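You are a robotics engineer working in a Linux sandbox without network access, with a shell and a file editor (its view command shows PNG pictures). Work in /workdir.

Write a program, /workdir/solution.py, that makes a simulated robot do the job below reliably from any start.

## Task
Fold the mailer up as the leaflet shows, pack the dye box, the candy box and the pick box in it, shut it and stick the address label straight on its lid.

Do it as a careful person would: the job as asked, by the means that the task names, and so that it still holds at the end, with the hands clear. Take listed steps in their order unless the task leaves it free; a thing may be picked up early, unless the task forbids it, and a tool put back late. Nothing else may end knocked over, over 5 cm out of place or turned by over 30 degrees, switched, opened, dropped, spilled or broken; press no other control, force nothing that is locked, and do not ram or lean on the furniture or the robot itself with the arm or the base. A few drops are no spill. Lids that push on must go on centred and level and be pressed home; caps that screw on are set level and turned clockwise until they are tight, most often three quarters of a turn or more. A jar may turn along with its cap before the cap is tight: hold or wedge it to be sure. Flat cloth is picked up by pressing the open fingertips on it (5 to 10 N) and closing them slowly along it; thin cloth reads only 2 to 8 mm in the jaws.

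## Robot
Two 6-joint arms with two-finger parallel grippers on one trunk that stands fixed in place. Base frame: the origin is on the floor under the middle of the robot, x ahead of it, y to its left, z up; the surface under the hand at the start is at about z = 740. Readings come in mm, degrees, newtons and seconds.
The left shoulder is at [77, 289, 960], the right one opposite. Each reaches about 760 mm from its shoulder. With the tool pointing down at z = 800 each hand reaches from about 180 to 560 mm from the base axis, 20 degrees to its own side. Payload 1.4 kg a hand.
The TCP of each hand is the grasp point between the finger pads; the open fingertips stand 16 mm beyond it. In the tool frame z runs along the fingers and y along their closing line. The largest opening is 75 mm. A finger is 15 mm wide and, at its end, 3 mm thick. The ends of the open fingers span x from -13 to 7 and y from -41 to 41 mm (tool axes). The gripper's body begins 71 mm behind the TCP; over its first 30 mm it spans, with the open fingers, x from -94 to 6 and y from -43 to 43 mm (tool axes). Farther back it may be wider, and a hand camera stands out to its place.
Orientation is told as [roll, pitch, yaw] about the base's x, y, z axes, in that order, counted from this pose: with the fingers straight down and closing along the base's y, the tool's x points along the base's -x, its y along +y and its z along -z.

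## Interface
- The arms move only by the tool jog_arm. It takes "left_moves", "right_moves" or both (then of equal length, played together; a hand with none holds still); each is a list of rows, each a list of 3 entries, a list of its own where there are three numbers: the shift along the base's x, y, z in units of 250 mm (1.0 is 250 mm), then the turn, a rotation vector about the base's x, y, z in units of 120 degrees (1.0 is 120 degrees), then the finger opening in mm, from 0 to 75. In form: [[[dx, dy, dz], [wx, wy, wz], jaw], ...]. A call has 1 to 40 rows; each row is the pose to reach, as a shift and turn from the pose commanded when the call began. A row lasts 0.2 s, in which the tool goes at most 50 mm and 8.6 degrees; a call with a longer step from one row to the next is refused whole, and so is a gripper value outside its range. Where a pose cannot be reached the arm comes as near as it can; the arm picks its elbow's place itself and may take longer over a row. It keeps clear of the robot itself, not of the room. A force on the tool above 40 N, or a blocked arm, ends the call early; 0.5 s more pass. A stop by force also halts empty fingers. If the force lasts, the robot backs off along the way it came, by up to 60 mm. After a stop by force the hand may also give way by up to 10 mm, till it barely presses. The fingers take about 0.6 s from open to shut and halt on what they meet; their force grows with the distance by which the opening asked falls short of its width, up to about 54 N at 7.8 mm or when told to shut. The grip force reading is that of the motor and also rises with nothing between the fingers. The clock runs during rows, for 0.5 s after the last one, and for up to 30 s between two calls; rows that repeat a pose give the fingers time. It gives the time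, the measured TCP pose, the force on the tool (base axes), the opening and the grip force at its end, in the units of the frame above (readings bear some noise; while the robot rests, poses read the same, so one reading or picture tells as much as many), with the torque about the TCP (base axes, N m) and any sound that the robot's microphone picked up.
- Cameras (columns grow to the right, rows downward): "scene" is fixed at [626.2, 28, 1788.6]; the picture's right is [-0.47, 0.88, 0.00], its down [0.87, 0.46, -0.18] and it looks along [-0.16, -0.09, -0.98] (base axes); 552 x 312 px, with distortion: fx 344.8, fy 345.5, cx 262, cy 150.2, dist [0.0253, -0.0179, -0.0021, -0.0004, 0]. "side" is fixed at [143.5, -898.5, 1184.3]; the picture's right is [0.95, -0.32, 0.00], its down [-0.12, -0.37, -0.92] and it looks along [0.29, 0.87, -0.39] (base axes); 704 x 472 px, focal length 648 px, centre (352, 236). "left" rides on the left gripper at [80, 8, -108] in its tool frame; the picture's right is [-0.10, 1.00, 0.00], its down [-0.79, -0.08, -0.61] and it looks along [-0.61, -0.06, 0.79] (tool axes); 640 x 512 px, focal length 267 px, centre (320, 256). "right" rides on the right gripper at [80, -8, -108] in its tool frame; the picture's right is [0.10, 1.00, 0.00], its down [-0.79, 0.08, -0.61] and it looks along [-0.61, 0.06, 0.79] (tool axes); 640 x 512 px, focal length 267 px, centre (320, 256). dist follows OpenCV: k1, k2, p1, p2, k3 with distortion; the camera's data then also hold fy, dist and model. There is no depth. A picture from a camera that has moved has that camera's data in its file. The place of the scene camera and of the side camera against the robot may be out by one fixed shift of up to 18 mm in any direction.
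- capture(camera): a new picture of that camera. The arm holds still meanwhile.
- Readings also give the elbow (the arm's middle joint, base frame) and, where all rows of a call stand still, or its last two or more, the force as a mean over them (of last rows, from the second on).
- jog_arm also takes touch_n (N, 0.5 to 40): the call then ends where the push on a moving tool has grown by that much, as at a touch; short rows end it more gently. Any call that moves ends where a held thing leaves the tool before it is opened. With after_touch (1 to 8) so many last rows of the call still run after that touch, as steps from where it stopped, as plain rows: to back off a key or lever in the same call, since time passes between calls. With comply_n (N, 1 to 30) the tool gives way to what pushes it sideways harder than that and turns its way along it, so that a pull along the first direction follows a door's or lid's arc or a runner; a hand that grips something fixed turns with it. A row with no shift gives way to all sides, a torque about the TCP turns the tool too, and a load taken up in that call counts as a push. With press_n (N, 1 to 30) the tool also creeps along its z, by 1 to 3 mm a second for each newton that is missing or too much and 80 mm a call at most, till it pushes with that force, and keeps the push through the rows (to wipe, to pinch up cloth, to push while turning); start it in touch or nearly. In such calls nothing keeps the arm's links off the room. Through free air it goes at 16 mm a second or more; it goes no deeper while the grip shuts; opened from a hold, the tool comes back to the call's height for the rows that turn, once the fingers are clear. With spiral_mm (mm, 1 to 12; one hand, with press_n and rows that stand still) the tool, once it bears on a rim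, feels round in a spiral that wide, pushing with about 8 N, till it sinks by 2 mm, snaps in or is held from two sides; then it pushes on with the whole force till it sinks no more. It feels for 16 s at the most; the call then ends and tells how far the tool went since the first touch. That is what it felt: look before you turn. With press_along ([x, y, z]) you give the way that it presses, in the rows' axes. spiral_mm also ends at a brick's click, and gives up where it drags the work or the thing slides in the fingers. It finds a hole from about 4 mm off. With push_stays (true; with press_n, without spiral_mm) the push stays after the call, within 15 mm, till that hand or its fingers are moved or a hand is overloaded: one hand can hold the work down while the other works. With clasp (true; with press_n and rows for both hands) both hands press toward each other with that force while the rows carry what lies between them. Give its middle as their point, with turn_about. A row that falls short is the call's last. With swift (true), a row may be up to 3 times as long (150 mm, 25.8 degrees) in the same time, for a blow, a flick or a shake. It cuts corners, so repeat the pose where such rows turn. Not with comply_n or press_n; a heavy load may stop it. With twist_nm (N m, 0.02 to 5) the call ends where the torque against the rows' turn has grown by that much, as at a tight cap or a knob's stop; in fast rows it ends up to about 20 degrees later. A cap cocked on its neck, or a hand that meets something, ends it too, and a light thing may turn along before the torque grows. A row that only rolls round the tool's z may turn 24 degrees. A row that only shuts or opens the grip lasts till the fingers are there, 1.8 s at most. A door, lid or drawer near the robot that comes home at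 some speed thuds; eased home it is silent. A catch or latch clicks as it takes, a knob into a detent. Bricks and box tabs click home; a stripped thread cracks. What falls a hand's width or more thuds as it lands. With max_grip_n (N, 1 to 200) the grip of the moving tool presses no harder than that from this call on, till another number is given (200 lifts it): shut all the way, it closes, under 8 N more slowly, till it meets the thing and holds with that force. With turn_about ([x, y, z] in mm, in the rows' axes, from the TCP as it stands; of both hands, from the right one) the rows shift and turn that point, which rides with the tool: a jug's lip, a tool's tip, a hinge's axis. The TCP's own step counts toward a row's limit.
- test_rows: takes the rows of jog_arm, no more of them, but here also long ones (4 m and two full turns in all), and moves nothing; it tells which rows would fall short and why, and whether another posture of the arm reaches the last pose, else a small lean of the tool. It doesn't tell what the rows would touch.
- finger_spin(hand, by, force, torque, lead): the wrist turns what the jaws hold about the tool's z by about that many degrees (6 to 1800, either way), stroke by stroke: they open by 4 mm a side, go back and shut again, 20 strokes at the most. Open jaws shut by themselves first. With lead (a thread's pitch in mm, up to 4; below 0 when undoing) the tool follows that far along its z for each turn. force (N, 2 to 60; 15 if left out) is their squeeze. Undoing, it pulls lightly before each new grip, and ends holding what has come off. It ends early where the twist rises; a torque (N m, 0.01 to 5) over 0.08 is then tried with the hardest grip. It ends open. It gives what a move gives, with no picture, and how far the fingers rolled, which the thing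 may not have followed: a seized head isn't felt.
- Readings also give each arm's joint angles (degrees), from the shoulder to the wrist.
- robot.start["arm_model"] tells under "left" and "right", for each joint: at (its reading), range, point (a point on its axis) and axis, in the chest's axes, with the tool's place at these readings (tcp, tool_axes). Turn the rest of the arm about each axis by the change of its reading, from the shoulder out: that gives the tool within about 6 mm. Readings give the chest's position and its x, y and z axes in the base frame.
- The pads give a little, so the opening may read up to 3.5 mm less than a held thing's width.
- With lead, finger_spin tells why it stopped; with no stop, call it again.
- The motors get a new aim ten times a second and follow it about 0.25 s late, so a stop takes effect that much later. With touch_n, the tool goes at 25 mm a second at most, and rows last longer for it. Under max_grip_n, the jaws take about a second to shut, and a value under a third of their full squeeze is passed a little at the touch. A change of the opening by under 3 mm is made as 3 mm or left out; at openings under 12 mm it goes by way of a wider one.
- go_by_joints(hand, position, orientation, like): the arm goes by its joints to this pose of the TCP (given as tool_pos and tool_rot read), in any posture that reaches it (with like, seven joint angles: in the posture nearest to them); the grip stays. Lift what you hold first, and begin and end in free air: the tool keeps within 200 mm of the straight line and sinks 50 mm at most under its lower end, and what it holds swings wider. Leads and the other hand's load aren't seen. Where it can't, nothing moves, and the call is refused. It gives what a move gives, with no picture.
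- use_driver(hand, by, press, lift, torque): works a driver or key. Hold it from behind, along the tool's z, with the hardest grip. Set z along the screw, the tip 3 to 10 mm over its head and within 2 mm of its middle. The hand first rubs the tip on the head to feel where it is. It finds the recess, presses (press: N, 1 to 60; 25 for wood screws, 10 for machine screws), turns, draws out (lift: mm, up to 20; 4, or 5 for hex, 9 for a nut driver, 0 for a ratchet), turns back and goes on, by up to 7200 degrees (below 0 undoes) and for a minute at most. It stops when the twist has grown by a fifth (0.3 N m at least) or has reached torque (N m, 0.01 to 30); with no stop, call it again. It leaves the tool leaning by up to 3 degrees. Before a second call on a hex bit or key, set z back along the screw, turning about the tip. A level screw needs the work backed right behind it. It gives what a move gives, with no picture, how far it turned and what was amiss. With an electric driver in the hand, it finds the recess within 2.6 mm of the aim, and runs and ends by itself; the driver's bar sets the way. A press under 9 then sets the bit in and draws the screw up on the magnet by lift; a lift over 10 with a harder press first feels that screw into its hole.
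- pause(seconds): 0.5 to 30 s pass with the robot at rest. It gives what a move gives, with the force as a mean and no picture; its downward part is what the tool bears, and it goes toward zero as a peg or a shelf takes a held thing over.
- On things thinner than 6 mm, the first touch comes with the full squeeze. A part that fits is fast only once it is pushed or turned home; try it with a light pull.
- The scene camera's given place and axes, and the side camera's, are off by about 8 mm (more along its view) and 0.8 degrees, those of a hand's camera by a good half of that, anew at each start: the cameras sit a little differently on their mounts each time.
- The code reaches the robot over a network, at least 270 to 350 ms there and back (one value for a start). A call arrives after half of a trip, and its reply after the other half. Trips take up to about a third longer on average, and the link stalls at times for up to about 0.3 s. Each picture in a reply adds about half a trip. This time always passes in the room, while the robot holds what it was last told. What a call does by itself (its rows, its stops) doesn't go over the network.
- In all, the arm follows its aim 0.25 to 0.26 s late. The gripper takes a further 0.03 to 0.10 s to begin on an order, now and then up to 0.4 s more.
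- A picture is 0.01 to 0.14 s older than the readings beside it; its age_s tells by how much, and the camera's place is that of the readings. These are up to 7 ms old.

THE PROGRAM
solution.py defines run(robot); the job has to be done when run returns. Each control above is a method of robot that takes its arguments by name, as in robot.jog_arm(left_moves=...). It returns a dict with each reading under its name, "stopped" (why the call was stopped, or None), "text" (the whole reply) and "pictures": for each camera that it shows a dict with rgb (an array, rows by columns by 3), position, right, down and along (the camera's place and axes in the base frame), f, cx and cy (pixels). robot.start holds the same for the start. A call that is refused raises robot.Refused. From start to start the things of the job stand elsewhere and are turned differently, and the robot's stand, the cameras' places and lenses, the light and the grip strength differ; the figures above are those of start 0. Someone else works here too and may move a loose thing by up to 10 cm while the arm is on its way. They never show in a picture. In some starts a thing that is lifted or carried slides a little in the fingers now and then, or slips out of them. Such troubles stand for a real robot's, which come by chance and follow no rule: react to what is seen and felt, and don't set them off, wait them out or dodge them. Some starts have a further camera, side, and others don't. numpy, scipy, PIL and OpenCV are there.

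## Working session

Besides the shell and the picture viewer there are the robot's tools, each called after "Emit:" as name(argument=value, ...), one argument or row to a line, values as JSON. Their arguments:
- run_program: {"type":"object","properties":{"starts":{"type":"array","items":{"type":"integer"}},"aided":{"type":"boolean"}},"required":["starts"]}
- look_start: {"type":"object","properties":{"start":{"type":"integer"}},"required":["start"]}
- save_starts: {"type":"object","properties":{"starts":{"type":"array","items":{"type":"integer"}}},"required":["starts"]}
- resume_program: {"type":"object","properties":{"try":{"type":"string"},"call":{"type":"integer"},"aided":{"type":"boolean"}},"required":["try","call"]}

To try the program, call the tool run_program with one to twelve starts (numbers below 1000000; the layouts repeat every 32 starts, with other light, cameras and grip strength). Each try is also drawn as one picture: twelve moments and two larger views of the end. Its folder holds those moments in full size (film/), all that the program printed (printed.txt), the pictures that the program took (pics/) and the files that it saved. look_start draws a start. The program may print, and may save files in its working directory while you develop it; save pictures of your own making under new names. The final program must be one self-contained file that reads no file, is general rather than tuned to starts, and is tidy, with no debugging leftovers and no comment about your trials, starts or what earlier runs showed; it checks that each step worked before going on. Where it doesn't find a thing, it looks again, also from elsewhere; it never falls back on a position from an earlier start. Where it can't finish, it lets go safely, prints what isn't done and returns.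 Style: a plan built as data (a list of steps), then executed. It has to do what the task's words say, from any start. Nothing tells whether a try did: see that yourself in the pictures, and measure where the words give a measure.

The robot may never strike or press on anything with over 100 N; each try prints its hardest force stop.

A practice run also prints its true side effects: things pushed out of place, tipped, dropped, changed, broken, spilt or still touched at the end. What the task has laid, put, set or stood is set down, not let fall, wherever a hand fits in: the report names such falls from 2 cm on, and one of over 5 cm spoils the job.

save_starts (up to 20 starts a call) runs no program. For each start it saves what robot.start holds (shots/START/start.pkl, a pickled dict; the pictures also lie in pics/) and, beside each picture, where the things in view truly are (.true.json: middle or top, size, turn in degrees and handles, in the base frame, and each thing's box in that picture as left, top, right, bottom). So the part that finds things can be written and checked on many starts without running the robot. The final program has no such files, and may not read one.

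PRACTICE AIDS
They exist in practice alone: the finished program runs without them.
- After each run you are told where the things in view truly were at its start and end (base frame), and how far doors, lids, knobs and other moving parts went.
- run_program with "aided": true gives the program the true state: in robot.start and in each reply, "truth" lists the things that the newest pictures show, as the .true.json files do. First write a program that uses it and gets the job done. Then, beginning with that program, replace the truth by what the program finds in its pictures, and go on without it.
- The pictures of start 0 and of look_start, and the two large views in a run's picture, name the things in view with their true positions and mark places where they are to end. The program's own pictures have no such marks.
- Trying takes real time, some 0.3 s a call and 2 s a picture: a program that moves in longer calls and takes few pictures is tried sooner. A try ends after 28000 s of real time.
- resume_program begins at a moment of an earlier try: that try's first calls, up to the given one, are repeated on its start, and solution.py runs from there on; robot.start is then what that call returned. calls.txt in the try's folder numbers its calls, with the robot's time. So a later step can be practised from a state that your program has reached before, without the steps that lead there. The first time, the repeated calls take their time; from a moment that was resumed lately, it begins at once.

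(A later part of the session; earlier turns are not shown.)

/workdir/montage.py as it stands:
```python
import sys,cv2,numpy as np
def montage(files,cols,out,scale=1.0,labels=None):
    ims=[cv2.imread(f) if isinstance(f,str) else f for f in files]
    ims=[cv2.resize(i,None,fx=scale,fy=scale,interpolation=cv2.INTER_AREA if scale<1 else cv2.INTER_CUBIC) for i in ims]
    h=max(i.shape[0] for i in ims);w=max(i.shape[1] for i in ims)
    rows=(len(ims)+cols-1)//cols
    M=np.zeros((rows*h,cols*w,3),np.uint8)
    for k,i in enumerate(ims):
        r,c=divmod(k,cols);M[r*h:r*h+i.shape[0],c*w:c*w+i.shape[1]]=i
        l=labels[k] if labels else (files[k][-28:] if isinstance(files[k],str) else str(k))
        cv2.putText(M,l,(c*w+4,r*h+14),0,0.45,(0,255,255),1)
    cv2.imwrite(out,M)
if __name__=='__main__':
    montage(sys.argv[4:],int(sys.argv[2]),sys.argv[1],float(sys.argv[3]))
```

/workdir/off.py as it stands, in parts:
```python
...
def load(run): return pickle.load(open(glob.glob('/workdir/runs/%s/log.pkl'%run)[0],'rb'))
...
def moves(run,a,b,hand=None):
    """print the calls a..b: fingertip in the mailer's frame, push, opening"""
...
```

```bash
cd /workdir; cat src/b_arm.py; cat src/e_rig.py
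```

```text
# ---------------------------------------------------------------- arms

TIP = 16.0                                              # fingertips beyond the TCP
WRIST = vec(44, 0, 166.3)                               # the TCP from the wrist, in tool axes
CAMERA_PITCH = 37.7
DOWN = (0, 0, -1)
LEVEL = np.diag([-1.0, 1.0, -1.0])                      # tool axes at roll, pitch, yaw = 0
PLAIN = vec((0, -1, 0), (-1, 0, 0), (0, 0, -1))         # the same in a frame at a yaw of -90
JOINT_RANGE = vec((-148, 173), (-88, 118), (22, 175), (-88, 88), (2, 178), (-118, 118))
STIFFNESS = vec(320, 320, 320, 36, 15, 12)              # N m per radian
SAG = vec(0, 1.5, 0.8, 3.1, 8.0, 1.7)                   # bend beyond the readings, per metre of the hand's lever
FOOT = corners((120, 170), range(-450, 451, 30), (TABLE + 70, TABLE + 118))     # the robot's foot, which the arms keep off
FINGER = ((16, -5.5, 2), (-6, -29, 5.5), (-28, -56, 14), (-44, -94, 23), (-55, -94, 24.5))  # z, least x, thickness


def forward(side, angles):
    """TCP, tool axes, joint points and joint axes of the left (side 1) or right (side -1) arm."""
    y = 300 * side
    points = vec((60, y, 960), (80, y, 960), (80, y, 1224), (20, y, 1469), (20, y, 1543), (20, y, 1543))
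    axes = vec((0, 0, -side), (0, 1, 0), (0, 1, 0), (0, 1, 0), (-side, 0, 0), (0, 1, 0))
    turn, shift = UPRIGHT, np.zeros(3)
    for i, angle in enumerate(angles):
        step = rotation(axes[i] * angle)
        placed = turn @ points[i] + shift
        axes[i], turn = turn @ axes[i], turn @ step
        shift, points[i] = placed - turn @ points[i], placed
    return turn @ vec(64, 133.7 * side, 1543) + shift, turn @ vec((1, 0, 0), (0, 0, -side), (0, side, 0)), points, axes


def inverse(side, position, axes):
    """Joint angles for a tool pose, or None beyond the arm's length."""
    wx, wy, wz = (position - axes @ WRIST - (60, 300 * side, 960)).tolist()
    (xx, yx, zx), (xy, yy, zy), (xz, yz, zz) = axes.tolist()
    swing = math.atan2(wy, wx)
    cos, sin = math.cos(swing), math.sin(swing)
    pitch = math.atan2(zx * cos + zy * sin, zz) % math.tau
    out, up = math.hypot(wx, wy) - 20 - 74 * math.sin(pitch), wz - 74 * math.cos(pitch)
    upper, fore = 264, math.hypot(60, 245)
    bend = (out ** 2 + up ** 2 - upper ** 2 - fore ** 2) / (2 * upper * fore)
    if abs(bend) > 1:
        return None
    bend = math.acos(bend)
    shoulder = math.atan2(out, up) - math.atan2(fore * math.sin(bend), upper + fore * math.cos(bend))
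    elbow = bend + math.atan2(60, 245)
    tilt = math.acos(max(-1, min(1, side * (zx * sin - zy * cos))))
    a, b, c = cos * math.cos(pitch), sin * math.cos(pitch), -math.sin(pitch)
    roll = side * math.atan2(a * yx + b * yy + c * yz, a * xx + b * xy + c * xz)
    return np.degrees((-side * swing, shoulder, elbow, pitch - shoulder - elbow, tilt, roll))


def leeway(side, position, axes):
    """How far the joints stay within their ranges."""
    angles = inverse(side, position, axes)
    if angles is None:
        return -60.0
    return min((angles - JOINT_RANGE[:, 0]).min(), (JOINT_RANGE[:, 1] - angles).min())


def within_reach(side, position, axes):
    """The pose itself, or the nearest one pitched or rolled about the fingertips that the arm reaches."""
    if leeway(side, position, axes) > 0.5:
        return position, axes
    tip = position + TIP * axes[:, 2]
    across = vec(300 * side - tip[1], tip[0] - 60, 0)
    for angle, axis, sign in itertools.product(range(1, 50), (across / np.linalg.norm(across), axes[:, 2]), (1, -1)):
        turned = rotation(axis * angle * sign) @ axes
        if leeway(side, tip - TIP * turned[:, 2], turned) > 0.5:
            return tip - TIP * turned[:, 2], turned
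    raise Trouble("a pose is out of reach")


def levers(side, angles, point=None):
    """Joint torques in N m per newton at a point, or else at the hand's centre of mass."""
    position, axes, points, joint_axes = forward(side, angles)
    point = position - axes @ (30, 0, 85) if point is None else point
    return np.cross(joint_axes, (point - points) / 1000)


class Calibration:
    """How an arm truly stands: shift and turn of its base, joint offsets, shift and turn of its camera."""
    USUAL = vec(1.8, 0, -1, 0, -1, 0, 0, 0.2, 0.1, 0.1, 0, 0, 0, 0, 0, 0, 0, 0)
    SPREAD = vec(9, 2.5, 1, 0.35, 0.5, 0.4, 0.5, 0.5, 0.4, 1.9, 1.6, 2.8, 3, 3.5, 12, 0.4, 0.4, 0.4)

    def __init__(self, side, values=USUAL):
        self.side, self.values, self.offsets = side, values, values[6:12]
        self.mount = np.r_[ry(-CAMERA_PITCH) @ values[12:15], values[15:]]
        shoulder = vec(60, 300 * side, 960)
        self.turn = rotation(values[3:6])
        self.shift = values[:3] + shoulder - self.turn @ shoulder

    def bend(self, angles):
        return self.offsets + SAG * (levers(self.side, angles) @ DOWN)

    def true_pose(self, angles):
        """TCP, tool axes and joint points at these joint readings."""
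        position, axes, points, _ = forward(self.side, angles + self.bend(angles))
        return self.turn @ position + self.shift, self.turn @ axes, points @ self.turn.T + self.shift

    def readings(self, position, axes):
        """The joint readings at which the tool truly has this pose, or a near one."""
        angles = inverse(self.side, *within_reach(self.side, self.turn.T @ (position - self.shift), self.turn.T @ axes))
        return angles - self.bend(angles)

    def camera_pose(self, view):
        """Where the hand's camera truly was for a picture."""
        (read, read_axes), (position, axes, _) = forward(self.side, view.angles)[:2], self.true_pose(view.angles)
        position = position + axes @ (read_axes.T @ (view.given.position - read) + self.mount[:3])
        return position, axes @ rotation(self.mount[3:]) @ read_axes.T @ view.given.axes

    def fingertip_pixels(self, view):
        """Where the open fingertips show in a picture."""
        position, axes = forward(self.side, view.angles)[:2]
        camera = view.given.moved(np.r_[axes @ self.mount[:3], axes @ self.mount[3:]])
        return camera.project(corners((6,), (-39.2, 39.2), (15.5,)) @ axes.T + position)


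def gripper_parts(jaw):
    """The gripper as convex sets of points in tool axes: finger pieces, body, motor and camera."""
    parts = [np.vstack([corners((x, 6.5), (sign * jaw / 2, sign * (jaw / 2 + thick)), (z,)) for z, x, thick in pair])
             for pair in zip(FINGER, FINGER[1:]) for sign in (1, -1)]
    motor = vec(*[(*(30 * polar(angle) - (44, 0)), z) for angle in range(0, 360, 45) for z in (-81, -205)])
    return parts + [corners((-94, 7), (-43, 43), (-53, -81)), motor, corners((-15, 108), (-20, 20), (-106, -140))]


def gap(points, side, position, axes, jaw):
    """How far the gripper and the wrist's motor are from the nearest of these points; negative if one is within them."""
    half = max(43, jaw / 2 + 24)
    middles = vec((-11, 0, 5), (-25, 0, -17), (-44, 0, -54), (-44, 0, -160), (46, 0, -123))
    sizes = vec((18, jaw / 2 + 6, 11), (32, jaw / 2 + 14, 11), (51, half, 27), (30, 30, 80), (62, 20, 17))
    wrist = position - axes @ WRIST
    out = np.cross(axes[:, 2], (300 * side - wrist[1], wrist[0] - 60, 0))
    out /= np.linalg.norm(out)
    motor = np.abs((points - wrist - 52 * out) @ np.c_[out, axes[:, 2], np.cross(out, axes[:, 2])]) - (52, 33, 33)
    beyond = np.vstack([motor, *(np.abs((points - position) @ axes - middles[:, None]) - sizes[:, None])])
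    return (np.linalg.norm(np.maximum(beyond, 0), axis=1) + np.minimum(beyond.max(axis=1), 0)).min()


def between(start, end, step, turn_step):
    """Evenly spaced poses after one pose up to another."""
    shift, turn = end[0] - start[0], rotation_vector(end[1] @ start[1].T)
    count = math.ceil(max(np.linalg.norm(shift) / step, np.linalg.norm(turn) / turn_step, 1e-6))
    return [(start[0] + share * shift, rotation(share * turn) @ start[1]) for share in np.arange(1, count + 1) / count]


@dataclass
class Spot:
    """A pose of the hand, given by where a fingertip is."""
    tip: tuple
    turn: np.ndarray = None     # from fingers down, closing along u
    jaw: float = 0
    push: tuple = (0, 0, 0)     # force that the tip is to exert
    finger: int = 0             # which tip: 0 midway; unturned, 1 is the outer and -1 the inner one
    grip: float = None          # opening to ask for, where the card is to keep the fingers at jaw

    def __post_init__(self):
        self.tip = np.array(self.tip, float)
        self.turn = UPRIGHT if self.turn is None else self.turn

    def shifted(self, u=0, v=0, z=0):
        return replace(self, tip=self.tip + (u, v, z))

    def backed(self, distance):
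        """The same pose, drawn back along the fingers."""
        return replace(self, tip=self.tip + distance * self.turn[:, 2])

    def centred(self):
        """The same pose, given by the point between the fingertips."""
        return replace(self, tip=self.tip - self.turn[:, 0] * self.finger * self.jaw / 2, finger=0)

    def raised(self):
        """Higher by as much as a leaning fingertip's corner hangs below its middle."""
        return self.shifted(z=6 * abs(self.turn[2, 1]))

    def pressing(self, force):
        return replace(self, push=(0, 0, -force))

    def opened(self, jaw):
        return replace(self, jaw=jaw, grip=None)


class Hand:
    """One arm. It keeps track of its commanded pose and allows for the give of its joints."""

    def __init__(self, rig, name, frame):
        self.rig, self.name, self.frame = rig, name, frame
        self.side = 1 if name == "left" else -1
        self.mirror = np.diag([-self.side, 1.0, 1.0])
        self.calibration, self.wood = Calibration(self.side), None
        self.aim, self.jaw = self.reading(), min(75.0, self.opening)

    @property
    def other(self):
        return self.rig.right if self.side == 1 else self.rig.left

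    @property
    def opening(self):
        return self.rig.last[self.name + "_opening"]

    @property
    def force(self):
        return np.linalg.norm(self.rig.last[self.name + "_contact_force"])

    @contextmanager
    def working_in(self, frame):
        usual, self.frame = self.frame, frame
        try:
            yield
        finally:
            self.frame = usual

    def reading(self):
        turn = Rotation.from_euler("xyz", self.rig.last[self.name + "_tool_rot"], degrees=True).as_matrix()
        return vec(*self.rig.last[self.name + "_tool_pos"]), turn @ LEVEL

    def angles(self):
        return inverse(self.side, *self.reading())

    def true_pose(self):
        return self.calibration.true_pose(self.angles())

    def spot(self, finger=0):
        """Where the hand is now, in its frame."""
        position, axes = self.true_pose()[:2]
        turn = self.mirror @ self.frame.axes.T @ axes @ np.diag([1, -self.side, 1]) @ PLAIN.T
        tip = self.mirror @ self.frame.to_local(position) + turn @ vec(finger * self.opening / 2, 0, -TIP)
        return Spot(tip, turn, self.opening, finger=finger, grip=self.jaw)

    def pose(self, spot, frame=None):
        """TCP and tool axes for a spot."""
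        frame = frame or self.frame
        centre = spot.tip - spot.turn @ vec(spot.finger * spot.jaw / 2, 0, -TIP)
        axes = frame.axes @ self.mirror @ spot.turn @ PLAIN @ np.diag([1, -self.side, 1])
        return frame.to_base(self.mirror @ centre), axes

    def leeway(self, spots, frame=None):
        return min(leeway(self.side, *self.pose(spot, frame)) for spot in spots)

    def command(self, spot, frame=None):
        """The pose and opening to command so that the hand comes to the spot and pushes as it says."""
        frame = frame or self.frame
        angles = self.calibration.readings(*self.pose(spot, frame))
        position, axes = forward(self.side, angles)[:2]
        tip = position + axes @ (0, self.side * spot.finger * spot.jaw / 2, TIP)
        torque = levers(self.side, angles, tip) @ frame.axes @ self.mirror @ spot.push
        position, axes = forward(self.side, angles + np.degrees(torque / STIFFNESS))[:2]
        return position, axes, spot.jaw if spot.grip is None else spot.grip

    def push(self):
        """The force that the fingertips exert, from how far the joints trail their command."""
        position, axes = self.reading()
        angles, aimed = self.angles(), inverse(self.side, *within_reach(self.side, *self.aim))
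        weight = 1 / vec(1, 1, 1, 0.15, 0.1, 0.1)
        lever = levers(self.side, angles, position + TIP * axes[:, 2]) * weight[:, None]
        force = np.linalg.lstsq(lever, np.radians(aimed - angles) * STIFFNESS * weight, rcond=None)[0]
        return self.mirror @ self.frame.axes.T @ force

    def go(self, *spots, **options):
        return self.follow([self.command(spot) for spot in spots], **options)

    def risk(self, pose, jaw, obstacles):
        """Grows as a pose comes near to obstacles or to the ends of the joints' ranges."""
        return max(0, 25 - gap(obstacles, self.side, *pose, jaw)) ** 2 + 30 * max(0, 2 - leeway(self.side, *pose))

    def travel(self, spot, speed=240, rest=0):
        """Goes to a spot through free air, over or round the mailer and the other hand."""
        mailer, obstacles = self.rig.mailer, self.rig.obstacles(self)
        start, goal, jaw = self.true_pose()[:2], self.pose(spot), max(spot.jaw, self.opening)

        def moved(pose, height, out=-np.inf, front=np.inf):
            u, v, z = self.mirror @ mailer.to_local(pose[0])
            return mailer.to_base(self.mirror @ (max(u, out), min(v, front), max(z, height))), pose[1]

        def cost(way):
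            legs = list(zip([start] + way, way + [goal]))
            if max(np.linalg.norm(rotation_vector(a[1] @ b[1].T)) for a, b in legs) > 160:
                return np.inf
            return sum(self.risk(pose, jaw, obstacles) + 3 for leg in legs for pose in between(*leg, 30, 12))

        end = self.command(spot)
        halfway = forward(self.side, (self.angles() + self.calibration.readings(*goal)) / 2)[1]
        ways = [[], [((start[0] + goal[0]) / 2, halfway)]]
        for height in (120, 200, 260):
            first, last = moved(start, height), moved(goal, height)
            ways += [[first], [last], [first, last], [first, ((first[0] + last[0]) / 2, halfway), last],
                     [first, moved(start, height, 290), moved(goal, height, 290), last]]
            ways += [[first, (moved(start, height, 280, -50)[0], axes), last] for axes in (start[1], goal[1], halfway)]
        vias = [(*forward(self.side, self.calibration.readings(*pose))[:2], self.jaw) for pose in min(ways, key=cost)]
        self.follow(vias + [end], speed=speed, rest=rest)

    def grip(self, jaw, rest=3, **options):
        return self.follow([(*self.aim, jaw)], rest=rest, **options)

    def nudge(self, shift, **options):
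        return self.follow([(self.aim[0] + shift, self.aim[1], self.jaw)], **options)

    def follow(self, goals, speed=200, spin=40, rest=0, **options):
        """Moves through commanded poses, then stands still for so many rows. Returns what was heard."""
        rows = [(*within_reach(self.side, *pose), goal[2])
                for start, goal in zip([self.aim] + goals, goals) for pose in between(start, goal, speed / 5, spin / 5)]
        rows += rows[-1:] * rest
        heard = ""
        while rows:
            done = self.send(rows[:40], options)
            rows, heard = rows[done:], heard + str(self.rig.last.get("heard") or "")
        return heard

    def send(self, rows, options):
        """One jog call. Returns how many of the rows are done."""
        start, start_axes = self.aim
        moves = [[((position - start) / 250).tolist(), (rotation_vector(axes @ start_axes.T) / 120).tolist(), float(jaw)]
                 for position, axes, jaw in rows]
        reply = self.rig.call("jog_arm", **{self.name + "_moves": moves}, **options)
        stopped = str(reply["stopped"] or "")
        row = re.search(r"row (\d+)", stopped)
        done = min(max(int(row.group(1)), 1), len(rows)) if row else len(rows)
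        position, axes, self.jaw = rows[done - 1]
        if "press_n" in options:
            height = self.reading()[0][2] - max(0, reply[self.name + "_contact_force"][2]) / 2
            position = vec(*position[:2], height)
        self.aim = self.reading() if "now the measured" in stopped else (position, axes)
        if stopped and "left the tool" not in stopped:
            self.aim = self.reading()
            raise Trouble(f"the {self.name} hand was stopped: {stopped}")
        if "would meet the robot" in reply["text"] and np.linalg.norm(self.aim[0] - self.reading()[0]) > 25:
            self.anchor()
            raise Trouble(f"the robot's own body is in the way of the {self.name} hand")
        return done

    def miss(self, spot, speed=60):
        """Goes to a spot in free air. Returns how far the joints' friction keeps the tip from it."""
        self.go(spot, speed=speed, rest=2)
        return np.clip(spot.tip - self.spot(spot.finger).tip, -7, 7)

    def settle(self, spot):
        """Lowers the fingertips till they press as the spot says. Returns how much higher than the spot that is."""
        height, touch = 3.0, [spot.pressing(0).shifted(z=-3)] * 2
        for _ in range(4):
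            self.go(*touch, spot.shifted(z=height), speed=30, rest=1)
            excess, touch = spot.push[2] - self.push()[2] - 3, []
            if abs(excess) < 3:
                break
            height += np.clip(excess / 4, -3, 3)
        return height

    def pinch(self, spot, **options):
        """Shuts the fingers on card."""
        self.go(spot, rest=4, max_grip_n=200, **options)
        if self.opening < 1:
            raise Trouble(f"the {self.name} hand missed the card")

    def swing(self, spots, force, frames=itertools.repeat(None), **options):
        """Moves on from the first spot through the others while it presses the work down on the table."""
        goals = [self.command(spot, frame) for spot, frame in zip(spots, frames)]
        sunk = vec(0, 0, self.aim[0][2] - goals[0][0][2])
        return self.follow([(position + sunk, axes, jaw) for position, axes, jaw in goals[1:]], speed=60, spin=25,
                           press_n=force, press_along=DOWN, **options)

    def leave(self, jaw=24, distance=90):
        """Lets go and draws back along the fingers, or upward if the robot's foot is near."""
        self.grip(jaw, max_grip_n=200)
        back = -distance * self.aim[1][:, 2]
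        clear = gap(FOOT, self.side, self.aim[0] + back, self.aim[1], jaw) > 20
        self.nudge(back if clear else (0, 0, 0.8 * distance), speed=150, rest=1)
        self.anchor()

    def anchor(self):
        """Makes the commanded pose certain again after pressing. The hand has to be in free air."""
        position, axes = self.reading()
        angles = Rotation.from_matrix(axes @ LEVEL).as_euler("xyz", degrees=True)
        self.rig.call("go_by_joints", hand=self.name, position=position.tolist(), orientation=angles.tolist(),
                      like=self.rig.last[self.name + "_joint angles"])
        self.aim = position, axes


# ---------------------------------------------------------------- the robot and its cameras

REST = Spot((340, 0, 200))                  # in HOME
HOME = Frame(330, 0)
CAMERA = vec(0, -80, 124)                   # from the fingertips of an unturned hand
SIGHT = vec(0, 0.24, -0.97)                 # through the middle of what the gripper leaves open


def arm_solids(hand):
    """The hand and its arm as convex sets of points."""
    position, axes, joints = hand.true_pose()
    ball = np.vstack([np.eye(3), -np.eye(3), corners((-1, 1), (-1, 1), (-1, 1)) / math.sqrt(3)])
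    links = [np.vstack([joints[i] + ball * radius, joints[i + 1] + ball * radius]) for i, radius in ((1, 65), (2, 55), (3, 50))]
    return [part @ axes.T + position for part in gripper_parts(hand.opening)], links


def find_fingertips(views):
    """The pixels of the two open fingertips: the dark wedges that stay the same in all of a hand's pictures."""
    brightest = np.max([view.rgb[190:270, 200:440, 0] for view in views], axis=0).astype(np.float32)
    fine = cv2.resize(brightest, None, fx=4, fy=4, interpolation=cv2.INTER_CUBIC)
    dark = fine < (np.percentile(fine, 3) + np.median(fine[:40])) / 2
    tips = []
    for first in (0, 480):
        blobs, _ = ndimage.label(dark[:, first:first + 480])
        rows, columns = np.nonzero(blobs == np.bincount(blobs[-1], minlength=2)[1:].argmax() + 1)
        if len(rows) < 2000 or rows.min() == 0:
            return None
        tips.append((first + columns[rows < rows.min() + 6].mean(), rows.min()))
    return (vec(*tips) - 1.5) / 4 + (200, 190)


def looking_at(target, turn, distance):
    """The spot from which the hand's camera has the target in plain view."""
    return Spot(vec(*target) - turn @ (SIGHT * distance + CAMERA), turn)


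class Rig:
    """The robot: its two hands, its latest readings and its cameras."""

    def __init__(self, robot, mailer):
        self.robot, self.last, self.mailer, self.clutter = robot, robot.start, mailer, np.zeros((0, 3))
        self.left, self.right = self.hands = Hand(self, "left", mailer), Hand(self, "right", mailer)

    def obstacles(self, hand):
        """Points on what a hand may run into: the mailer, the other hand, what stands on the table and the robot's foot."""
        gripper, links = arm_solids(hand.other)
        return np.vstack([self.mailer.surface(), *gripper, dense(gripper[-3:], 40), links[-1], self.clutter, FOOT])

    def call(self, control, **arguments):
        try:
            reply = getattr(self.robot, control)(**arguments)
        except self.robot.Refused as refusal:
            raise Trouble(f"{control} was refused: {refusal}") from refusal
        self.last = reply if "left_tool_pos" in reply else self.last
        return reply

    def shoot(self, hand=None):
        """A picture from a hand's camera or the scene camera, with the robot itself left out."""
        name = hand.name if hand else "scene"
        view = View(self.call("capture", camera=name)["pictures"][name])
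        if hand:
            view.side, view.wood, view.angles, view.given = hand.side, hand.wood, hand.angles(), copy.copy(view)
            view.position, view.axes = hand.calibration.camera_pose(view)
        for each in self.hands:
            gripper, links = arm_solids(each)
            if each is hand:
                view.hide(gripper[:-1], 14)
            else:
                view.hide(gripper + links, 10)
        return view

    def calibrate(self, views, blank):
        """Finds how the arms truly stand, and the blank's place, from the hands' pictures of the flat blank."""
        shots = {1: [], -1: []}
        for view in views:
            fitted, information, count = align(view, blank)
            if count > 90:
                covariance = 1.6 * np.linalg.inv(information + 1e-4 * np.eye(6)) + np.diag([0.6] * 3 + [0.08] * 3) ** 2
                shots[view.side].append((view, fitted, np.linalg.cholesky(np.linalg.inv(covariance)).T))
        if min(map(len, shots.values())) < 4:
            raise Trouble("the hands' cameras do not see enough of the blank")
        tips = {side: find_fingertips([view for view in views if view.side == side]) for side in shots}

        def misfit(values):
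            errors, turn = [], rz(values[38])
            for side, own in zip(shots, values[:36].reshape(2, 18)):
                arm = Calibration(side, Calibration.USUAL + own * Calibration.SPREAD)
                if tips[side] is not None:
                    errors.append((arm.fingertip_pixels(shots[side][0][0]) - tips[side]).ravel() / 0.6)
                for view, fitted, weight in shots[side]:
                    position, axes = arm.camera_pose(view)
                    position = blank.origin + turn.T @ (position - blank.origin - vec(*values[36:38], 0))
                    errors.append(weight @ np.r_[position - fitted.position, rotation_vector(turn.T @ axes @ fitted.axes.T)])
            return np.concatenate(errors)

        values, prior = np.zeros(39), np.diag([1.0] * 36 + [0.0] * 3)
        for scale in (100, 6, 2, 2):
            errors = misfit(values)
            slopes = np.array([(misfit(values + step) - errors) / 0.01 for step in np.eye(39) * 0.01]).T
            weighted = slopes.T / np.sqrt(1 + (errors / scale) ** 2)
            values -= np.linalg.solve(weighted @ slopes + prior, weighted @ errors + prior @ values)
        for hand, own in zip(self.hands, values[:36].reshape(2, 18)):
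            hand.calibration = Calibration(hand.side, Calibration.USUAL + own * Calibration.SPREAD)
            for view in views:
                if view.side == hand.side:
                    view.position, view.axes = hand.calibration.camera_pose(view)
        blank.put(Frame(blank.x + values[36], blank.y + values[37], blank.yaw + values[38]))
```

```bash
cd /workdir; cat src/k_shut.py src/l_label.py src/z_plan.py; python3 -c "
from off import *
moves('128_start18',505,535)
L=load('128_start18')
for i,p in enumerate(L['pics']):
    if i>=20:
        t={x['name']:x for x in p['truth'] or []}
        d=t.get('dye box')
        print(i,p['n'],p['cam'],d and {k:d[k] for k in d if k in('centre','yaw','tilt')})
"
```

```text
# ---------------------------------------------------------------- shutting the lid

LID_HINGE = vec(0, 59, 71.6)
LID_LENGTH = 114.4


def wing_push(angle, lid=59.0, radius=40):
    """One finger behind the standing lid, the other against the back of a wing."""
    across = np.interp(angle, (0, 90, 150), (3.4, 2, HALF))
    u, v = vec(92.5, lid) + radius * polar(-angle) + across * polar(90 - angle)
    jaw = max(0, lid + HALF + np.interp(angle, (100, 135), (12, 0)) - v)
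    return Spot((u, v, 138), ry(68) @ rz(90), jaw, (-np.interp(angle, (0, 90, 160), (0, 5, 3)), 0, 0), -1)


def flap_hold(flap, lid, jaw=0):
    """The fingers on both faces of the tuck flap. Both angles count from upright, toward the robot."""
    return Spot(LID_HINGE + (45, 0, 0) + rx(lid) @ (0, 0, LID_LENGTH) + rx(flap) @ (0, 0, 36), rx(flap) @ ry(45) @ rz(90), jaw)


def flap_push(angle, lid, above=0):
    """One finger behind the lid, the other on top of the folded flap."""
    point = rx(angle) @ (0, HALF, 44)
    jaw = HALF + np.interp(angle, (60, 110), (8, 0)) - point[1]
    tip = LID_HINGE + (25, 0, 0) + rx(lid) @ (point + (0, 0, LID_LENGTH + above + 2.5))
    return Spot(tip, rx(lid) @ ry(25) @ rz(90), jaw, (0, 0, -np.interp(angle, (50, 100, 150), (0, 9, 7))), -1)


def tucking(lid, flap, back, radius, force=0, spare=0, above=0):
    """One finger on the lid so far from the flap's crease, the other on the flap, which they keep folded."""
    along = polar(lid + 90)
    crease = LID_HINGE[1:] + LID_LENGTH * along
    on_flap = crease + radius * polar(lid + flap + 90) + HALF * polar(lid + flap)
    span = crease - back * along + (HALF + spare) * polar(lid) - on_flap
    turn = rx(math.degrees(math.atan2(span[1], span[0]))) @ ry(12 + 13 * max(0, 1 - lid / 40)) @ rz(90)
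    return Spot((10, on_flap[0], on_flap[1] + above), turn, np.hypot(*span), (0, 0, -force), -1)


def on_lid(lid, v, force, back):
    return Spot((10, v, 74 + (59 - v) * math.tan(math.radians(90 - lid))), rx(back) @ ry(12) @ rz(90), 72, (0, 0, -force), 1)


def closing_work(job):
    left, right = job.rig.hands
    each = [ON_FRONT, wing_push(-12, radius=80), wing_push(-22), wing_push(158)]
    shutting = [flap_hold(0, 0).backed(60), flap_hold(78, -20), flap_push(60, 0, 25), tucking(0, 90, 0, 44, above=20),
                tucking(67, 112, 43, 36)]
    return packing_work(job) + done_by(left, each) + done_by(right, each + shutting) + labelling_work(job)


def lid_lean(job):
    return job.angle("lid") + job.angle("back wall") - 90


@contextmanager
def held_by_front(job, hand):
    """The hand holds the mailer by its front wall meanwhile."""
    rest(hand.other)
    job.look(hand, BEFORE, {"lid": (-15, 25)})
    take_wall(hand, ON_FRONT, 85)
    yield
    release_wall(hand)


def fold_wing(job, hand):
    crease = f"{hand.name} lid wing"
    with held_by_front(job, hand.other):
        for _ in range(4):
            job.look(hand, BESIDE, {"lid": (-15, 25), crease: (-15, 110)})
            angle = job.angle(crease)
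            if angle > 72:
                job.mailer.angles[crease] = 88
                rest(hand)
                return
            lid = 59 - 66.4 * math.tan(math.radians(lid_lean(job)))
            start = wing_push(angle - 12, lid, 85)
            hand.travel(start)
            hand.go(wing_push(angle - 22, lid), speed=80, rest=1)
            hand.go(*[wing_push(turned, lid) for turned in np.linspace(angle - 10, 90, 8)], speed=40, rest=1)
            hand.go(*[wing_push(turned, lid) for turned in np.linspace(100, 160, 7)], speed=30, rest=8)
            hand.go(*[wing_push(turned, lid) for turned in np.linspace(160, 70, 7)], wing_push(60, lid, 70), speed=50, rest=1)
            hand.nudge((0, 0, 60), speed=120)
            job.mailer.angles[crease] = 88
        raise Trouble(f"the {crease} does not stay folded")


def fold_flap(job):
    hand = job.rig.right
    with held_by_front(job, hand.other):
        for _ in range(5):
            job.look(hand, BESIDE, {"lid": (-15, 25), "tuck flap": (-15, 110)})
            lid, flap = lid_lean(job), job.angle("tuck flap")
            if flap > 78:
                rest(hand)
                return
            if flap < 45:
                around = flap_hold(lid + flap, lid, 44)
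                hand.travel(around.backed(70))
                hand.go(around, speed=80, rest=1)
                hand.pinch(flap_hold(lid + flap, lid))
                hand.go(*[flap_hold(*angles) for angles in np.linspace((lid + flap, lid), (78, lid - 20), 8)], rest=8)
                hand.go(*[flap_hold(*angles) for angles in np.linspace((78, lid - 20), (52, 0), 4)])
                hand.grip(30)
                hand.go(flap_hold(52, 0, 30).backed(70))
                job.mailer.angles["tuck flap"] = 58
            else:
                hand.travel(flap_push(flap, lid, 50))
                hand.go(flap_push(flap, lid, 25))
                hand.go(*[flap_push(turned, lid) for turned in np.linspace(flap, 150, 10)], speed=30, rest=6)
                hand.go(*[flap_push(turned, lid) for turned in np.linspace(150, 70, 7)], flap_push(70, lid, 40), speed=60)
                job.mailer.angles["tuck flap"] = 84
        raise Trouble("the tuck flap does not stay folded")


def shut_lid(job):
    """Brings the lid down with its flap held folded, so that the flap goes in behind the front wall."""
    hand = job.rig.right
    rest(hand.other)
    job.look(hand, BESIDE, {"lid": (-15, 60), "tuck flap": (60, 110)})
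    first = lid_lean(job)
    hand.travel(tucking(first, 90, 0, 44, spare=10, above=50))
    hand.go(tucking(first, 90, 0, 44, spare=10, above=15))
    hand.go(tucking(first, 100, 10, 44, 3, 8), tucking(first, 108, 17, 44, 5, 4), tucking(first, 113, 20, 44, 5), speed=30, rest=2)
    hand.go(*[tucking(lid, 113, 20 + 0.35 * lid, 44 - 0.1 * lid, 5) for lid in np.linspace(first, 55, 7)], speed=40, rest=1)
    hand.go(*[tucking(lid, 112, 20 + 0.35 * lid, 44 - 0.12 * lid, 5) for lid in (61, 67)], speed=30, rest=1)
    hand.go(on_lid(68, -5, 5, 15), speed=30, rest=1)
    hand.go(on_lid(80, -10, 5, 5), on_lid(90, -12, 14, 0), speed=30, rest=3)
    hand.nudge((0, 0, 60), speed=120)
    job.mailer.angles.update({"lid": 90, "tuck flap": 90})
    job.look(hand, BESIDE, {"lid": (20, 95)})
    if job.angle("lid") < 85:
        raise Trouble("the lid does not stay shut")


# ---------------------------------------------------------------- the label

LID_TOP = 72
ON_LABEL = Spot((34, 12, LID_TOP), ry(25))


def label_hold(lean, jaw=0, peeled=0):
    """The fingers on both faces of the label's free corner, in the label's frame."""
    tip = vec(16, 0, LABEL_HEIGHT) + ry(-peeled) @ (vec(18, -16, 0) + rx(lean) @ (0, 0, 15))
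    return Spot(tip, ry(-peeled) @ rx(lean) @ rz(90), jaw)


def label_on_lid(above, jaw=0, back=0):
    """The same hold, with the label over the middle of the lid."""
    return Spot(vec(34, -20 - back, LID_TOP + above) + rx(68) @ (0, 0, 15), rx(68) @ rz(90), jaw)


def labelling_work(job):
    return done_by(job.rig.right, [label_on_lid(1), label_on_lid(60, back=40)], ON_LABEL)


def look_for_label(job, hand):
    """Finds the label on its feeder anew from close by, or else from farther up."""
    last = job.label
    for distance, radius in ((200, 130), (300, 260)):
        view = job.picture_of(hand, last, LABEL_HEIGHT, distance)
        place = find_label([view], Chart.around(last, radius, 2.0))
        if place:
            job.label = place
            return look_for_label(job, hand) if place.distance(last) > 50 else None
    raise Trouble("the label is not to be found")


def take_label(job):
    """Pinches the label's free corner and peels it off the feeder."""
    hand = job.rig.right
    rest(hand.other)
    look_for_label(job, hand)

    def spots(lean):
        around = label_hold(lean, 44)
        return [around.shifted(v=-40, z=70), around.shifted(v=-35), around, label_hold(lean, peeled=20)]

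    lean = max(range(40, 76, 5), key=lambda lean: min(hand.leeway(spots(lean), job.label), 8) - abs(lean - 55) / 10)
    with hand.working_in(job.label):
        hand.travel(spots(lean)[0])
        hand.go(spots(lean)[1], rest=1)
        hand.go(label_hold(lean, 44), speed=50, rest=2)
        hand.go(label_hold(lean), rest=6, max_grip_n=200)
        hand.go(label_hold(lean, peeled=10), label_hold(lean, peeled=20).shifted(z=4), speed=10, spin=10, rest=2)
        hand.go(label_hold(lean, peeled=20).shifted(z=25), label_hold(lean).shifted(v=-20, z=90), speed=30)


def stick_label(job):
    """Lays the label on the lid. The left hand holds it down while the right one draws out from under it."""
    left, right = job.rig.hands
    job.look(left, BEFORE.shifted(z=60))
    rest(left)
    right.travel(label_on_lid(100), 120)
    right.go(label_on_lid(55), speed=60, rest=3)
    right.go(label_on_lid(8), speed=20, rest=2)
    right.go(label_on_lid(1).pressing(2), speed=20, rest=4)
    with held_down(left, ON_LABEL.pressing(10)):
        right.go(label_on_lid(3, 10), rest=4)
        right.go(label_on_lid(13, 10, 25), speed=20, rest=2)
        right.go(label_on_lid(60, 10, 40))
    rest(right)


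def press_label(job):
    hand = job.rig.right
    job.look(hand, BEFORE.shifted(z=60))
    spots = [Spot((u, v, LID_TOP + 1), rx(10)) for v in (0, 32, -32) for u in (0, 32, -32)]
    hand.travel(spots[0].shifted(z=50))
    for spot in spots:
        hand.go(spot.shifted(z=14), speed=80)
        hand.go(spot.shifted(z=4), spot.pressing(9), speed=40, rest=3)
        hand.go(spot.shifted(z=14), speed=80)
    rest(hand)


# ---------------------------------------------------------------- the plan

PLAN = [
    ("look round", survey, ()),
    ("lay the blank out", lay_out, ()),
    ("fold the right back ear", fold_back_ear, ("right",)),
    ("crease the right inner wall", crease_inner_wall, ("right",)),
    ("fold the left back ear", fold_back_ear, ("left",)),
    ("crease the left inner wall", crease_inner_wall, ("left",)),
    ("crease the front wall", crease_front_wall, ()),
    ("fold the front wall", fold_front_wall, ()),
    ("fold the right front ear", fold_front_ear, ("right",)),
    ("fold the left front ear", fold_front_ear, ("left",)),
    ("raise the back wall", raise_back_wall, ()),
    ("roll the right wall", fold_right_wall, ()),
    ("roll the left wall", fold_left_wall, ()),
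    ("pack the pick box", pack_box, ("pick box",)),
    ("pack the candy box", pack_box, ("candy box",)),
    ("pack the dye box", pack_box, ("dye box",)),
    ("fold the right wing", fold_wing, ("right",)),
    ("fold the left wing", fold_wing, ("left",)),
    ("fold the tuck flap", fold_flap, ()),
    ("shut the lid", shut_lid, ()),
    ("take the label", take_label, ()),
    ("stick the label on", stick_label, ()),
    ("press the label down", press_label, ()),
]


def let_go(job):
    """Opens the fingers a little and takes both hands up, clear of the work."""
    for hand in job.rig.hands:
        for _ in range(3):
            try:
                hand.aim = hand.reading()
                hand.nudge((0, 0, 4), speed=20, max_grip_n=200)
                hand.leave(min(75, hand.opening + 28), np.clip(180 - hand.spot().tip[2], 1, 70))
                rest(hand)
                break
            except Trouble as trouble:
                print(f"While letting go: {trouble}")


def perform(job, title, action, arguments, attempts=3):
    """Does one step of the plan, and begins it anew if it goes wrong. Tells whether it is done."""
    for _ in range(attempts):
        try:
            action(job, *[getattr(job.rig, argument, argument) for argument in arguments])
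            return True
        except Trouble as trouble:
            print(f"Could not {title}: {trouble}")
            let_go(job)
    return False


def run(robot):
    job = Job(robot)
    for index, step in enumerate(PLAN):
        if not perform(job, *step):
            print("Not done:", ", ".join(title for title, _, _ in PLAN[index:]))
            return
506 1024 travel:407  l tip [  58.9 -110.4  168.4] jaw 0.0 push [ 2. -2.  4.] F [ 2. -4.  0.]  
508 1027 travel:407  l tip [383.9 -76.6 197.8] jaw 0.0 push [-1. -4.  5.] F [-3.  0. -1.]  
509 1029 travel:407  l tip [324.4 -83.3  99.7] jaw 74.8 push [-0.  0. -3.] F [-0. -0.  2.]  
511 1033 travel:407  l tip [ 317.7 -106.7   86.7] jaw 71.8 push [ 2. -1. -2.] F [-1.  2.  1.]  
513 1036 miss:450  l tip [ 318.6 -109.2   29.1] jaw 71.8 push [ 2.  1. -6.] F [-0.  0.  2.]  
514 1037 take_box:1871  l tip [ 319.5 -108.8    6.5] jaw 71.8 push [ 3.  1. -9.] F [ 0. -1.  2.]  
515 1040 take_box:1872  l tip [ 319.2 -108.     5.7] jaw 51.2 push [ 2.  0. -4.] F [-1.  0.  2.]  
516 1043 put_in_mailer:2016  l tip [ 317.5 -105.8  103.8] jaw 51.2 push [-1. -2.  6.] F [ 0.  2. -3.]  
517 1046 travel:407  l tip [  3.1 -37.4 118.1] jaw 51.2 push [-1. -0. -0.] F [-3.  4. -0.]  
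519 1050 travel:407  l tip [ 320.  -106.9  107.4] jaw 51.2 push [ 1. -0. -5.] F [ 3. -0. -1.]  
520 1052 put_in_mailer:2027  l tip [ 348.6 -113.7   56.5] jaw 51.2 push [ 2.  2. -6.] F [-0. -1. -0.]  
521 1054 miss:450  l tip [ 320.7 -109.8   15. ] jaw 51.2 push [-1.  0.  3.] F [-2.  2.  1.]  
522 1056 set_box_down:1883  l tip [ 319.6 -108.6    7.4] jaw 51.2 push [ 0.  1. -6.] F [-1.  1.  3.]  
523 1058 grip:410  l tip [ 319.  -108.8    6.3] jaw 64.3 push [-0.  1. -2.] F [-0. -0.  1.]  
524 1060 set_box_down:1887  l tip [ 289.4 -103.1  101.9] jaw 64.3 push [-1. -1.  5.] F [ 2. -0. -2.]  
525 1064 travel:407  l tip [  63.7 -110.4  169.4] jaw 0.0 push [-1. -0.  0.] F [-3.  3. -1.]  
527 1068 travel:407  l tip [  9.4 -55.9 151.1] jaw 0.0 push [ 1. -1. -1.] F [-4.  4. -1.]  
529 1072 travel:407  l tip [381.9 -80.1 199.8] jaw 0.0 push [ 0. -1. -0.] F [-3. -0. -1.]  
530 1074 travel:407  l tip [309.1 -86.7  99. ] jaw 75.0 push [0. 1. 1.] F [ 0. -0.  1.]  
532 1078 travel:407  l tip [ 264.6 -109.    86. ] jaw 72.0 push [ 1. -0.  1.] F [-1.  2.  1.]  
534 1080 miss:450  l tip [ 265.2 -110.7   29. ] jaw 72.0 push [ 1.  1. -5.] F [1. 1. 2.]  
535 1082 take_box:1871  l tip [ 266.6 -110.4    6.4] jaw 72.0 push [ 1.  1. -5.] F [ 1. -0.  1.]  
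20 496 left {'centre': [302.0, 287.0, 748.0], 'yaw': -90.0, 'tilt': 0}
21 503 left {'centre': [302.0, 287.0, 748.0], 'yaw': -90.0, 'tilt': 0}
22 505 left {'centre': [302.0, 287.0, 748.0], 'yaw': -90.0, 'tilt': 0}
23 507 left {'centre': [302.0, 287.0, 748.0], 'yaw': -90.0, 'tilt': 0}
24 510 left {'centre': [302.0, 287.0, 748.0], 'yaw': -90.0, 'tilt': 0}
25 512 left {'centre': [302.0, 287.0, 748.0], 'yaw': -90.0, 'tilt': 0}
26 518 left {'centre': [315.0, -31.0, 860.0], 'yaw': 170.0, 'tilt': 1}
27 526 left {'centre': [299.0, 235.0, 748.0], 'yaw': -97.0, 'tilt': 0}
28 528 left {'centre': [299.0, 235.0, 748.0], 'yaw': -97.0, 'tilt': 0}
29 531 left {'centre': [299.0, 235.0, 748.0], 'yaw': -97.0, 'tilt': 0}
30 533 left {'centre': [299.0, 235.0, 748.0], 'yaw': -97.0, 'tilt': 0}
31 539 left {'centre': [373.0, -36.0, 863.0], 'yaw': 179.0, 'tilt': 0}
32 547 left {'centre': [299.0, 236.0, 748.0], 'yaw': -97.0, 'tilt': 0}
33 549 left {'centre': [299.0, 236.0, 748.0], 'yaw': -97.0, 'tilt': 0}
34 552 left {'centre': [299.0, 236.0, 748.0], 'yaw': -97.0, 'tilt': 0}
35 554 left {'centre': [299.0, 236.0, 748.0], 'yaw': -97.0, 'tilt': 0}
36 560 left {'centre': [371.0, -39.0, 860.0], 'yaw': 179.0, 'tilt': 0}
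37 568 left {'centre': [300.0, 236.0, 748.0], 'yaw': -97.0, 'tilt': 0}
38 570 left {'centre': [300.0, 236.0, 748.0], 'yaw': -97.0, 'tilt': 0}
39 573 left {'centre': [300.0, 236.0, 748.0], 'yaw': -97.0, 'tilt': 0}
40 575 left {'centre': [300.0, 236.0, 748.0], 'yaw': -97.0, 'tilt': 0}
41 581 left {'centre': [366.0, -39.0, 862.0], 'yaw': 179.0, 'tilt': 0}
42 589 left {'centre': [300.0, 236.0, 748.0], 'yaw': -97.0, 'tilt': 0}
43 591 left {'centre': [300.0, 236.0, 748.0], 'yaw': -97.0, 'tilt': 0}
44 594 left {'centre': [300.0, 236.0, 748.0], 'yaw': -97.0, 'tilt': 0}
45 596 left {'centre': [300.0, 236.0, 748.0], 'yaw': -97.0, 'tilt': 0}
46 602 left {'centre': [368.0, -38.0, 860.0], 'yaw': 179.0, 'tilt': 1}
47 610 left {'centre': [301.0, 237.0, 748.0], 'yaw': -97.0, 'tilt': 0}
48 612 left {'centre': [301.0, 237.0, 748.0], 'yaw': -97.0, 'tilt': 0}
49 615 left {'centre': [301.0, 237.0, 748.0], 'yaw': -97.0, 'tilt': 0}
50 617 left {'centre': [301.0, 237.0, 748.0], 'yaw': -97.0, 'tilt': 0}
51 623 left {'centre': [369.0, -38.0, 861.0], 'yaw': 180.0, 'tilt': 0}
52 630 scene {'centre': [302.0, 236.0, 748.0], 'yaw': -96.0, 'tilt': 0}
53 640 scene {'centre': [302.0, 236.0, 748.0], 'yaw': -96.0, 'tilt': 0}
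54 641 side {'centre': [302.0, 236.0, 748.0], 'yaw': -96.0, 'tilt': 0}
```

```bash
cd /workdir; cat src/d_view.py | head -130; cat src/f_survey.py
```

```text
# ---------------------------------------------------------------- pictures

def sample(image, pixels, fill=0.0):
    grid = np.asarray(pixels, np.float32).reshape(len(pixels), -1, 2)
    if not grid.size:
        return np.zeros(pixels.shape[:-1])
    return cv2.remap(image, grid, None, cv2.INTER_LINEAR, borderValue=fill).reshape(pixels.shape[:-1])


class View:
    """A picture, the pose of its camera and what its pixels look like."""

    def __init__(self, picture):
        self.position = vec(*picture["position"])
        self.axes = vec(picture["right"], picture["down"], picture["along"]).T
        self.focal, self.centre = vec(picture["f"], picture.get("fy", picture["f"])), vec(picture["cx"], picture["cy"])
        self.rgb = picture["rgb"]
        if "dist" in picture:
            lens = vec((self.focal[0], 0, self.centre[0]), (0, self.focal[1], self.centre[1]), (0, 0, 1))
            self.rgb = cv2.undistort(self.rgb, lens, vec(*picture["dist"]))
        red, green, blue = cv2.split(cv2.GaussianBlur(self.rgb.astype(np.float32), (0, 0), 0.7) + 3)
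        self.light, self.red, self.blue = green, np.log(red / green), np.log(blue / green)
        self.redness, self.shade = red - 1.7 * green, np.log(green + 8)
        self.card = ((self.red > 0.53) & ((self.blue > np.minimum(-0.6, 0.25 - 1.3 * self.red)) | (green < 32)) & (red > 22)).astype(np.float32)
        self.open = np.ones_like(self.card)

    def moved(self, change):
        """The same picture with its camera shifted (first three values) and turned (last three)."""
        other = copy.copy(self)
        other.position, other.axes = self.position + change[:3], rotation(change[3:]) @ self.axes
        return other

    def project(self, points):
        local = (points - self.position) @ self.axes
        return local[..., :2] / np.maximum(local[..., 2:], 1) * self.focal + self.centre

    def outline(self, polygon):
        """A polygon in the picture, cut off close before the lens."""
        depth = (polygon - self.position) @ self.axes[:, 2] - 20
        if depth.min() > 0:
            return self.project(polygon)
        kept = []
        for a, b, da, db in zip(polygon, np.roll(polygon, -1, axis=0), depth, np.roll(depth, -1)):
            if da > 0:
                kept.append(a)
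            if da * db < 0:
                kept.append(a + (b - a) * da / (da - db))
        return self.project(np.reshape(kept, (-1, 3)))

    def mask(self, polygons):
        mask = np.zeros(self.card.shape, np.uint8)
        for polygon in polygons:
            pixels = self.outline(polygon)
            if len(pixels):
                cv2.fillPoly(mask, [(pixels * 8).astype(np.int32)], 1, shift=3)
        return mask

    def cover(self, polygons, worth):
        """The sum of the worth of the pixels that the polygons cover."""
        mask = self.mask(polygons)
        return cv2.mean(worth, mask)[0] * cv2.countNonZero(mask)

    def hide(self, solids, margin):
        """Leaves out the pixels that these convex solids hide."""
        mask = np.zeros(self.card.shape, np.uint8)
        for solid in solids:
            points = ((solid[:, None] + solid[None]) / 2).reshape(-1, 3)
            points = points[(points - self.position) @ self.axes[:, 2] > 20]
            if len(points) > 2:
                cv2.fillConvexPoly(mask, cv2.convexHull(self.project(points).astype(np.int32)), 1)
        self.open[cv2.dilate(mask, np.ones((2 * margin + 1,) * 2, np.uint8)) > 0] = 0

    def card_worth(self):
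        return (2 * self.card - 1) * self.open

    def find_rim(self, mailer, names, reach):
        """Matches the outline of the panels against the background with the card's edge in the picture.

        Returns each match's panel, its place on the flat blank, the pixel found and the normal there.
        """
        panels, flat, placed, out = mailer.rim(self.position, names)
        free = np.isinf(mailer.first_hit(self.position, np.vstack([placed + out * 1.5, placed + out * 5])))
        keep = free.reshape(2, -1).all(axis=0) & ((placed - self.position) @ self.axes[:, 2] > 40)
        panels, flat, pixels = panels[keep], flat[keep], self.project(placed[keep])
        normals = self.project(placed[keep] + out[keep]) - pixels
        normals /= np.linalg.norm(normals, axis=1, keepdims=True)
        steps = np.arange(-reach - 3, reach + 3.1, 0.5)
        line = pixels[:, None] + normals[:, None] * steps[:, None]
        redness, card, seen = sample(self.redness, line), sample(self.card, line), sample(self.open, line)
        fall = redness[:, :-2] - redness[:, 2:]
        before, here, after = fall[:, 4:-6], fall[:, 5:-5], fall[:, 6:-4]
        edge = (here >= before) & (here > after) & (here > 6) & (card[:, :-12] > 0.9) & (card[:, 12:] < 0.1)
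        edge &= (seen[:, :-12] > 0.9) & (seen[:, 12:] > 0.9)
        offsets = steps[6:-6] + (before - after) / np.minimum(before + after - 2 * here, -1e-6) / 4
        nearest = np.where(edge, np.abs(offsets), np.inf).argmin(axis=1)
        rows = np.flatnonzero(edge.any(axis=1))
        found = pixels[rows] + normals[rows] * offsets[rows, nearest[rows], None]
        self.sought = int(sample(self.open, pixels).sum())
        return panels[rows], flat[rows], found, normals[rows]


def fit(views, mailer, spread, place_spread=None, creases=(), names=tuple(PANELS), reaches=(8, 4, 2.5)):
    """Fits the cameras, the mailer's place and some of its creases to the card's edges in the pictures.

    spread and place_spread tell how far the cameras and the place may be off. Returns the views,
    the mailer, the information matrix and how many edge points fit.
    """
    sigma = np.concatenate([np.tile(spread, len(views)), place_spread or (1e-3,) * 3, [4.0] * len(creases)])
    change, first = np.zeros(len(sigma)), 6 * len(views)

    def state(change):
        angles = {name: mailer.angles[name] + step for name, step in zip(creases, change[first + 3:])}
        model = mailer.changed(vec(mailer.x, mailer.y, mailer.yaw) + change[first:first + 3], **angles)
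        return [view.moved(change[6 * i:6 * i + 6]) for i, view in enumerate(views)], model

    def misfit(change):
        moved, model = state(change)
        poses, errors = model.poses(), []
        for view, (groups, flat, found, normals) in zip(moved, matches):
            placed = np.zeros_like(flat)
            for name, rows in groups.items():
                placed[rows] = flat[rows] @ poses[name][0].T + poses[name][1]
            errors.append(((view.project(placed) - found) * normals).sum(axis=1))
        return np.concatenate(errors)

    for reach in reaches:
        moved, model = state(change)
        matches = [view.find_rim(model, names, reach) for view in moved]


# ---------------------------------------------------------------- the job's state, and looking

TOUR = ((-30, 10, 15, 310), (0, 0, 30, 290), (0, 0, 0, 240), (0, 30, 0, 290), (45, 15, 5, 350), (60, 0, 25, 300),
        (90, 0, 0, 240), (90, 45, 0, 290), (125, 22, 12, 320))      # yaw, lean out, lean back, distance
OVERVIEWS = (((300, 240, 0), 28), ((330, -20, 0), 0))               # target in HOME, lean back
ABOVE = Spot((60, 30, 150), rx(8))
OVER_FRONT = Spot((140, 5, 170), ry(20) @ rz(90))
BEFORE = Spot((60, -110, 170), rx(30))
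BESIDE = Spot((175, 10, 255), ry(52) @ rz(90))
INTO = Spot((10, -58, 150), ry(10) @ rz(90))


def facing(hand, place):
    """A frame at a place whose v axis points away from the hand's shoulder."""
    return Frame(place.x, place.y, math.degrees(math.atan2(place.y - 300 * hand.side, place.x - 60)) - 90)


class Job:
    """The robot and all that it knows of the table."""

    def __init__(self, robot):
        self.mailer = Mailer()
        self.rig = Rig(robot, self.mailer)
        self.boxes, self.packed, self.label, self.table = {}, [], None, None

    def picture(self, hand, spot, frame=None):
        """A picture from a spot, or from a safer one near it."""
        obstacles = self.rig.obstacles(hand)
        with hand.working_in(frame or self.mailer):
            shift = min(corners((0, 30, 60), (0, -30, 30, 60), (0, -20, 30)),
                        key=lambda shift: hand.risk(hand.pose(spot.shifted(*shift)), spot.jaw, obstacles) + np.abs(shift).sum() / 2)
            hand.travel(spot.shifted(*shift), rest=2)
        return self.rig.shoot(hand)

    def picture_of(self, hand, place, height, distance):
        """A picture of something on the table, from as steeply above as the hand gets."""
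        frame = Frame(place.x, place.y, np.clip(facing(hand, place).yaw, -130, -50))
        spot = max((looking_at((0, 0, height), rx(back), distance).opened(75) for back in (-10, 0, 12, 24, 36, 48)),
                   key=lambda spot: min(hand.leeway([spot], frame), 12) + spot.turn[2, 2])
        return self.picture(hand, spot, frame)

    def look(self, hand, spot, spans=None, frame=None):
        """Finds the mailer's place anew, and the angles of the creases in spans (least and most for each)."""
        views = [self.picture(hand, spot, frame)]
        for attempt in range(3):
            seen, share = locate(views, self.mailer, spans or {}, far=attempt > 0)
            if share > 0.4:
                self.mailer.put(seen)
                self.mailer.angles = seen.angles
                return
            if attempt:
                views = [self.picture(hand, spot.shifted(30, -20, 60), frame)]
        raise Trouble("the mailer is not to be found")

    def angle(self, crease):
        return self.mailer.angles[crease]


def rest(hand, jaw=None):
    """Takes the hand up and out to its own side."""
    with hand.working_in(HOME):
        spot = REST.opened(hand.jaw if jaw is None else jaw)
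        if np.linalg.norm(hand.spot().tip - spot.tip) > 15 or spot.jaw != hand.jaw:
            hand.travel(spot)


def survey(job):
    """Finds the blank, calibrates the arms on it from all round, and finds the other things."""
    rig, views = job.rig, []
    for hand in rig.hands:
        rest(hand, 75)
        views += [job.picture(hand, looking_at(target, rx(back), 370).opened(75), HOME) for target, back in OVERVIEWS]
        rest(hand)
    middle = find_blank(views + [rig.shoot()])[0].to_base((0, 50, 0))
    centre = Frame(np.clip(middle[0], 370, 470), np.clip(middle[1], -120, 60))
    for hand in rig.hands:
        spots = [looking_at((50, 0, 0), rx(back) @ ry(out) @ rz(yaw), distance).opened(75) for yaw, out, back, distance in TOUR]
        views += [job.picture(hand, spot, centre) for spot in spots if hand.leeway([spot], centre) > 1]
        rest(hand)
    blank, score = find_blank(views)
    if score < 0.5:
        raise Trouble("the blank is not to be found")
    rig.calibrate(views, blank)
    job.mailer.put(blank)
    for hand in rig.hands:
        own = [view for view in views if view.side == hand.side]
        hand.wood = wood_colour(own, blank)
        for view in own:
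            view.wood = hand.wood
    chart = Chart((TRUNK - 20, 850), (blank.y - 480, blank.y + 480))
    job.boxes, job.label = {name: find_box(views, name, chart) for name in BOXES}, find_label(views, chart)
    if job.label is None or None in job.boxes.values():
        raise Trouble("the boxes and the label are not all to be found")
    job.table = Table(views, blank, job.boxes, job.label)
    rig.clutter = job.table.clutter()
```

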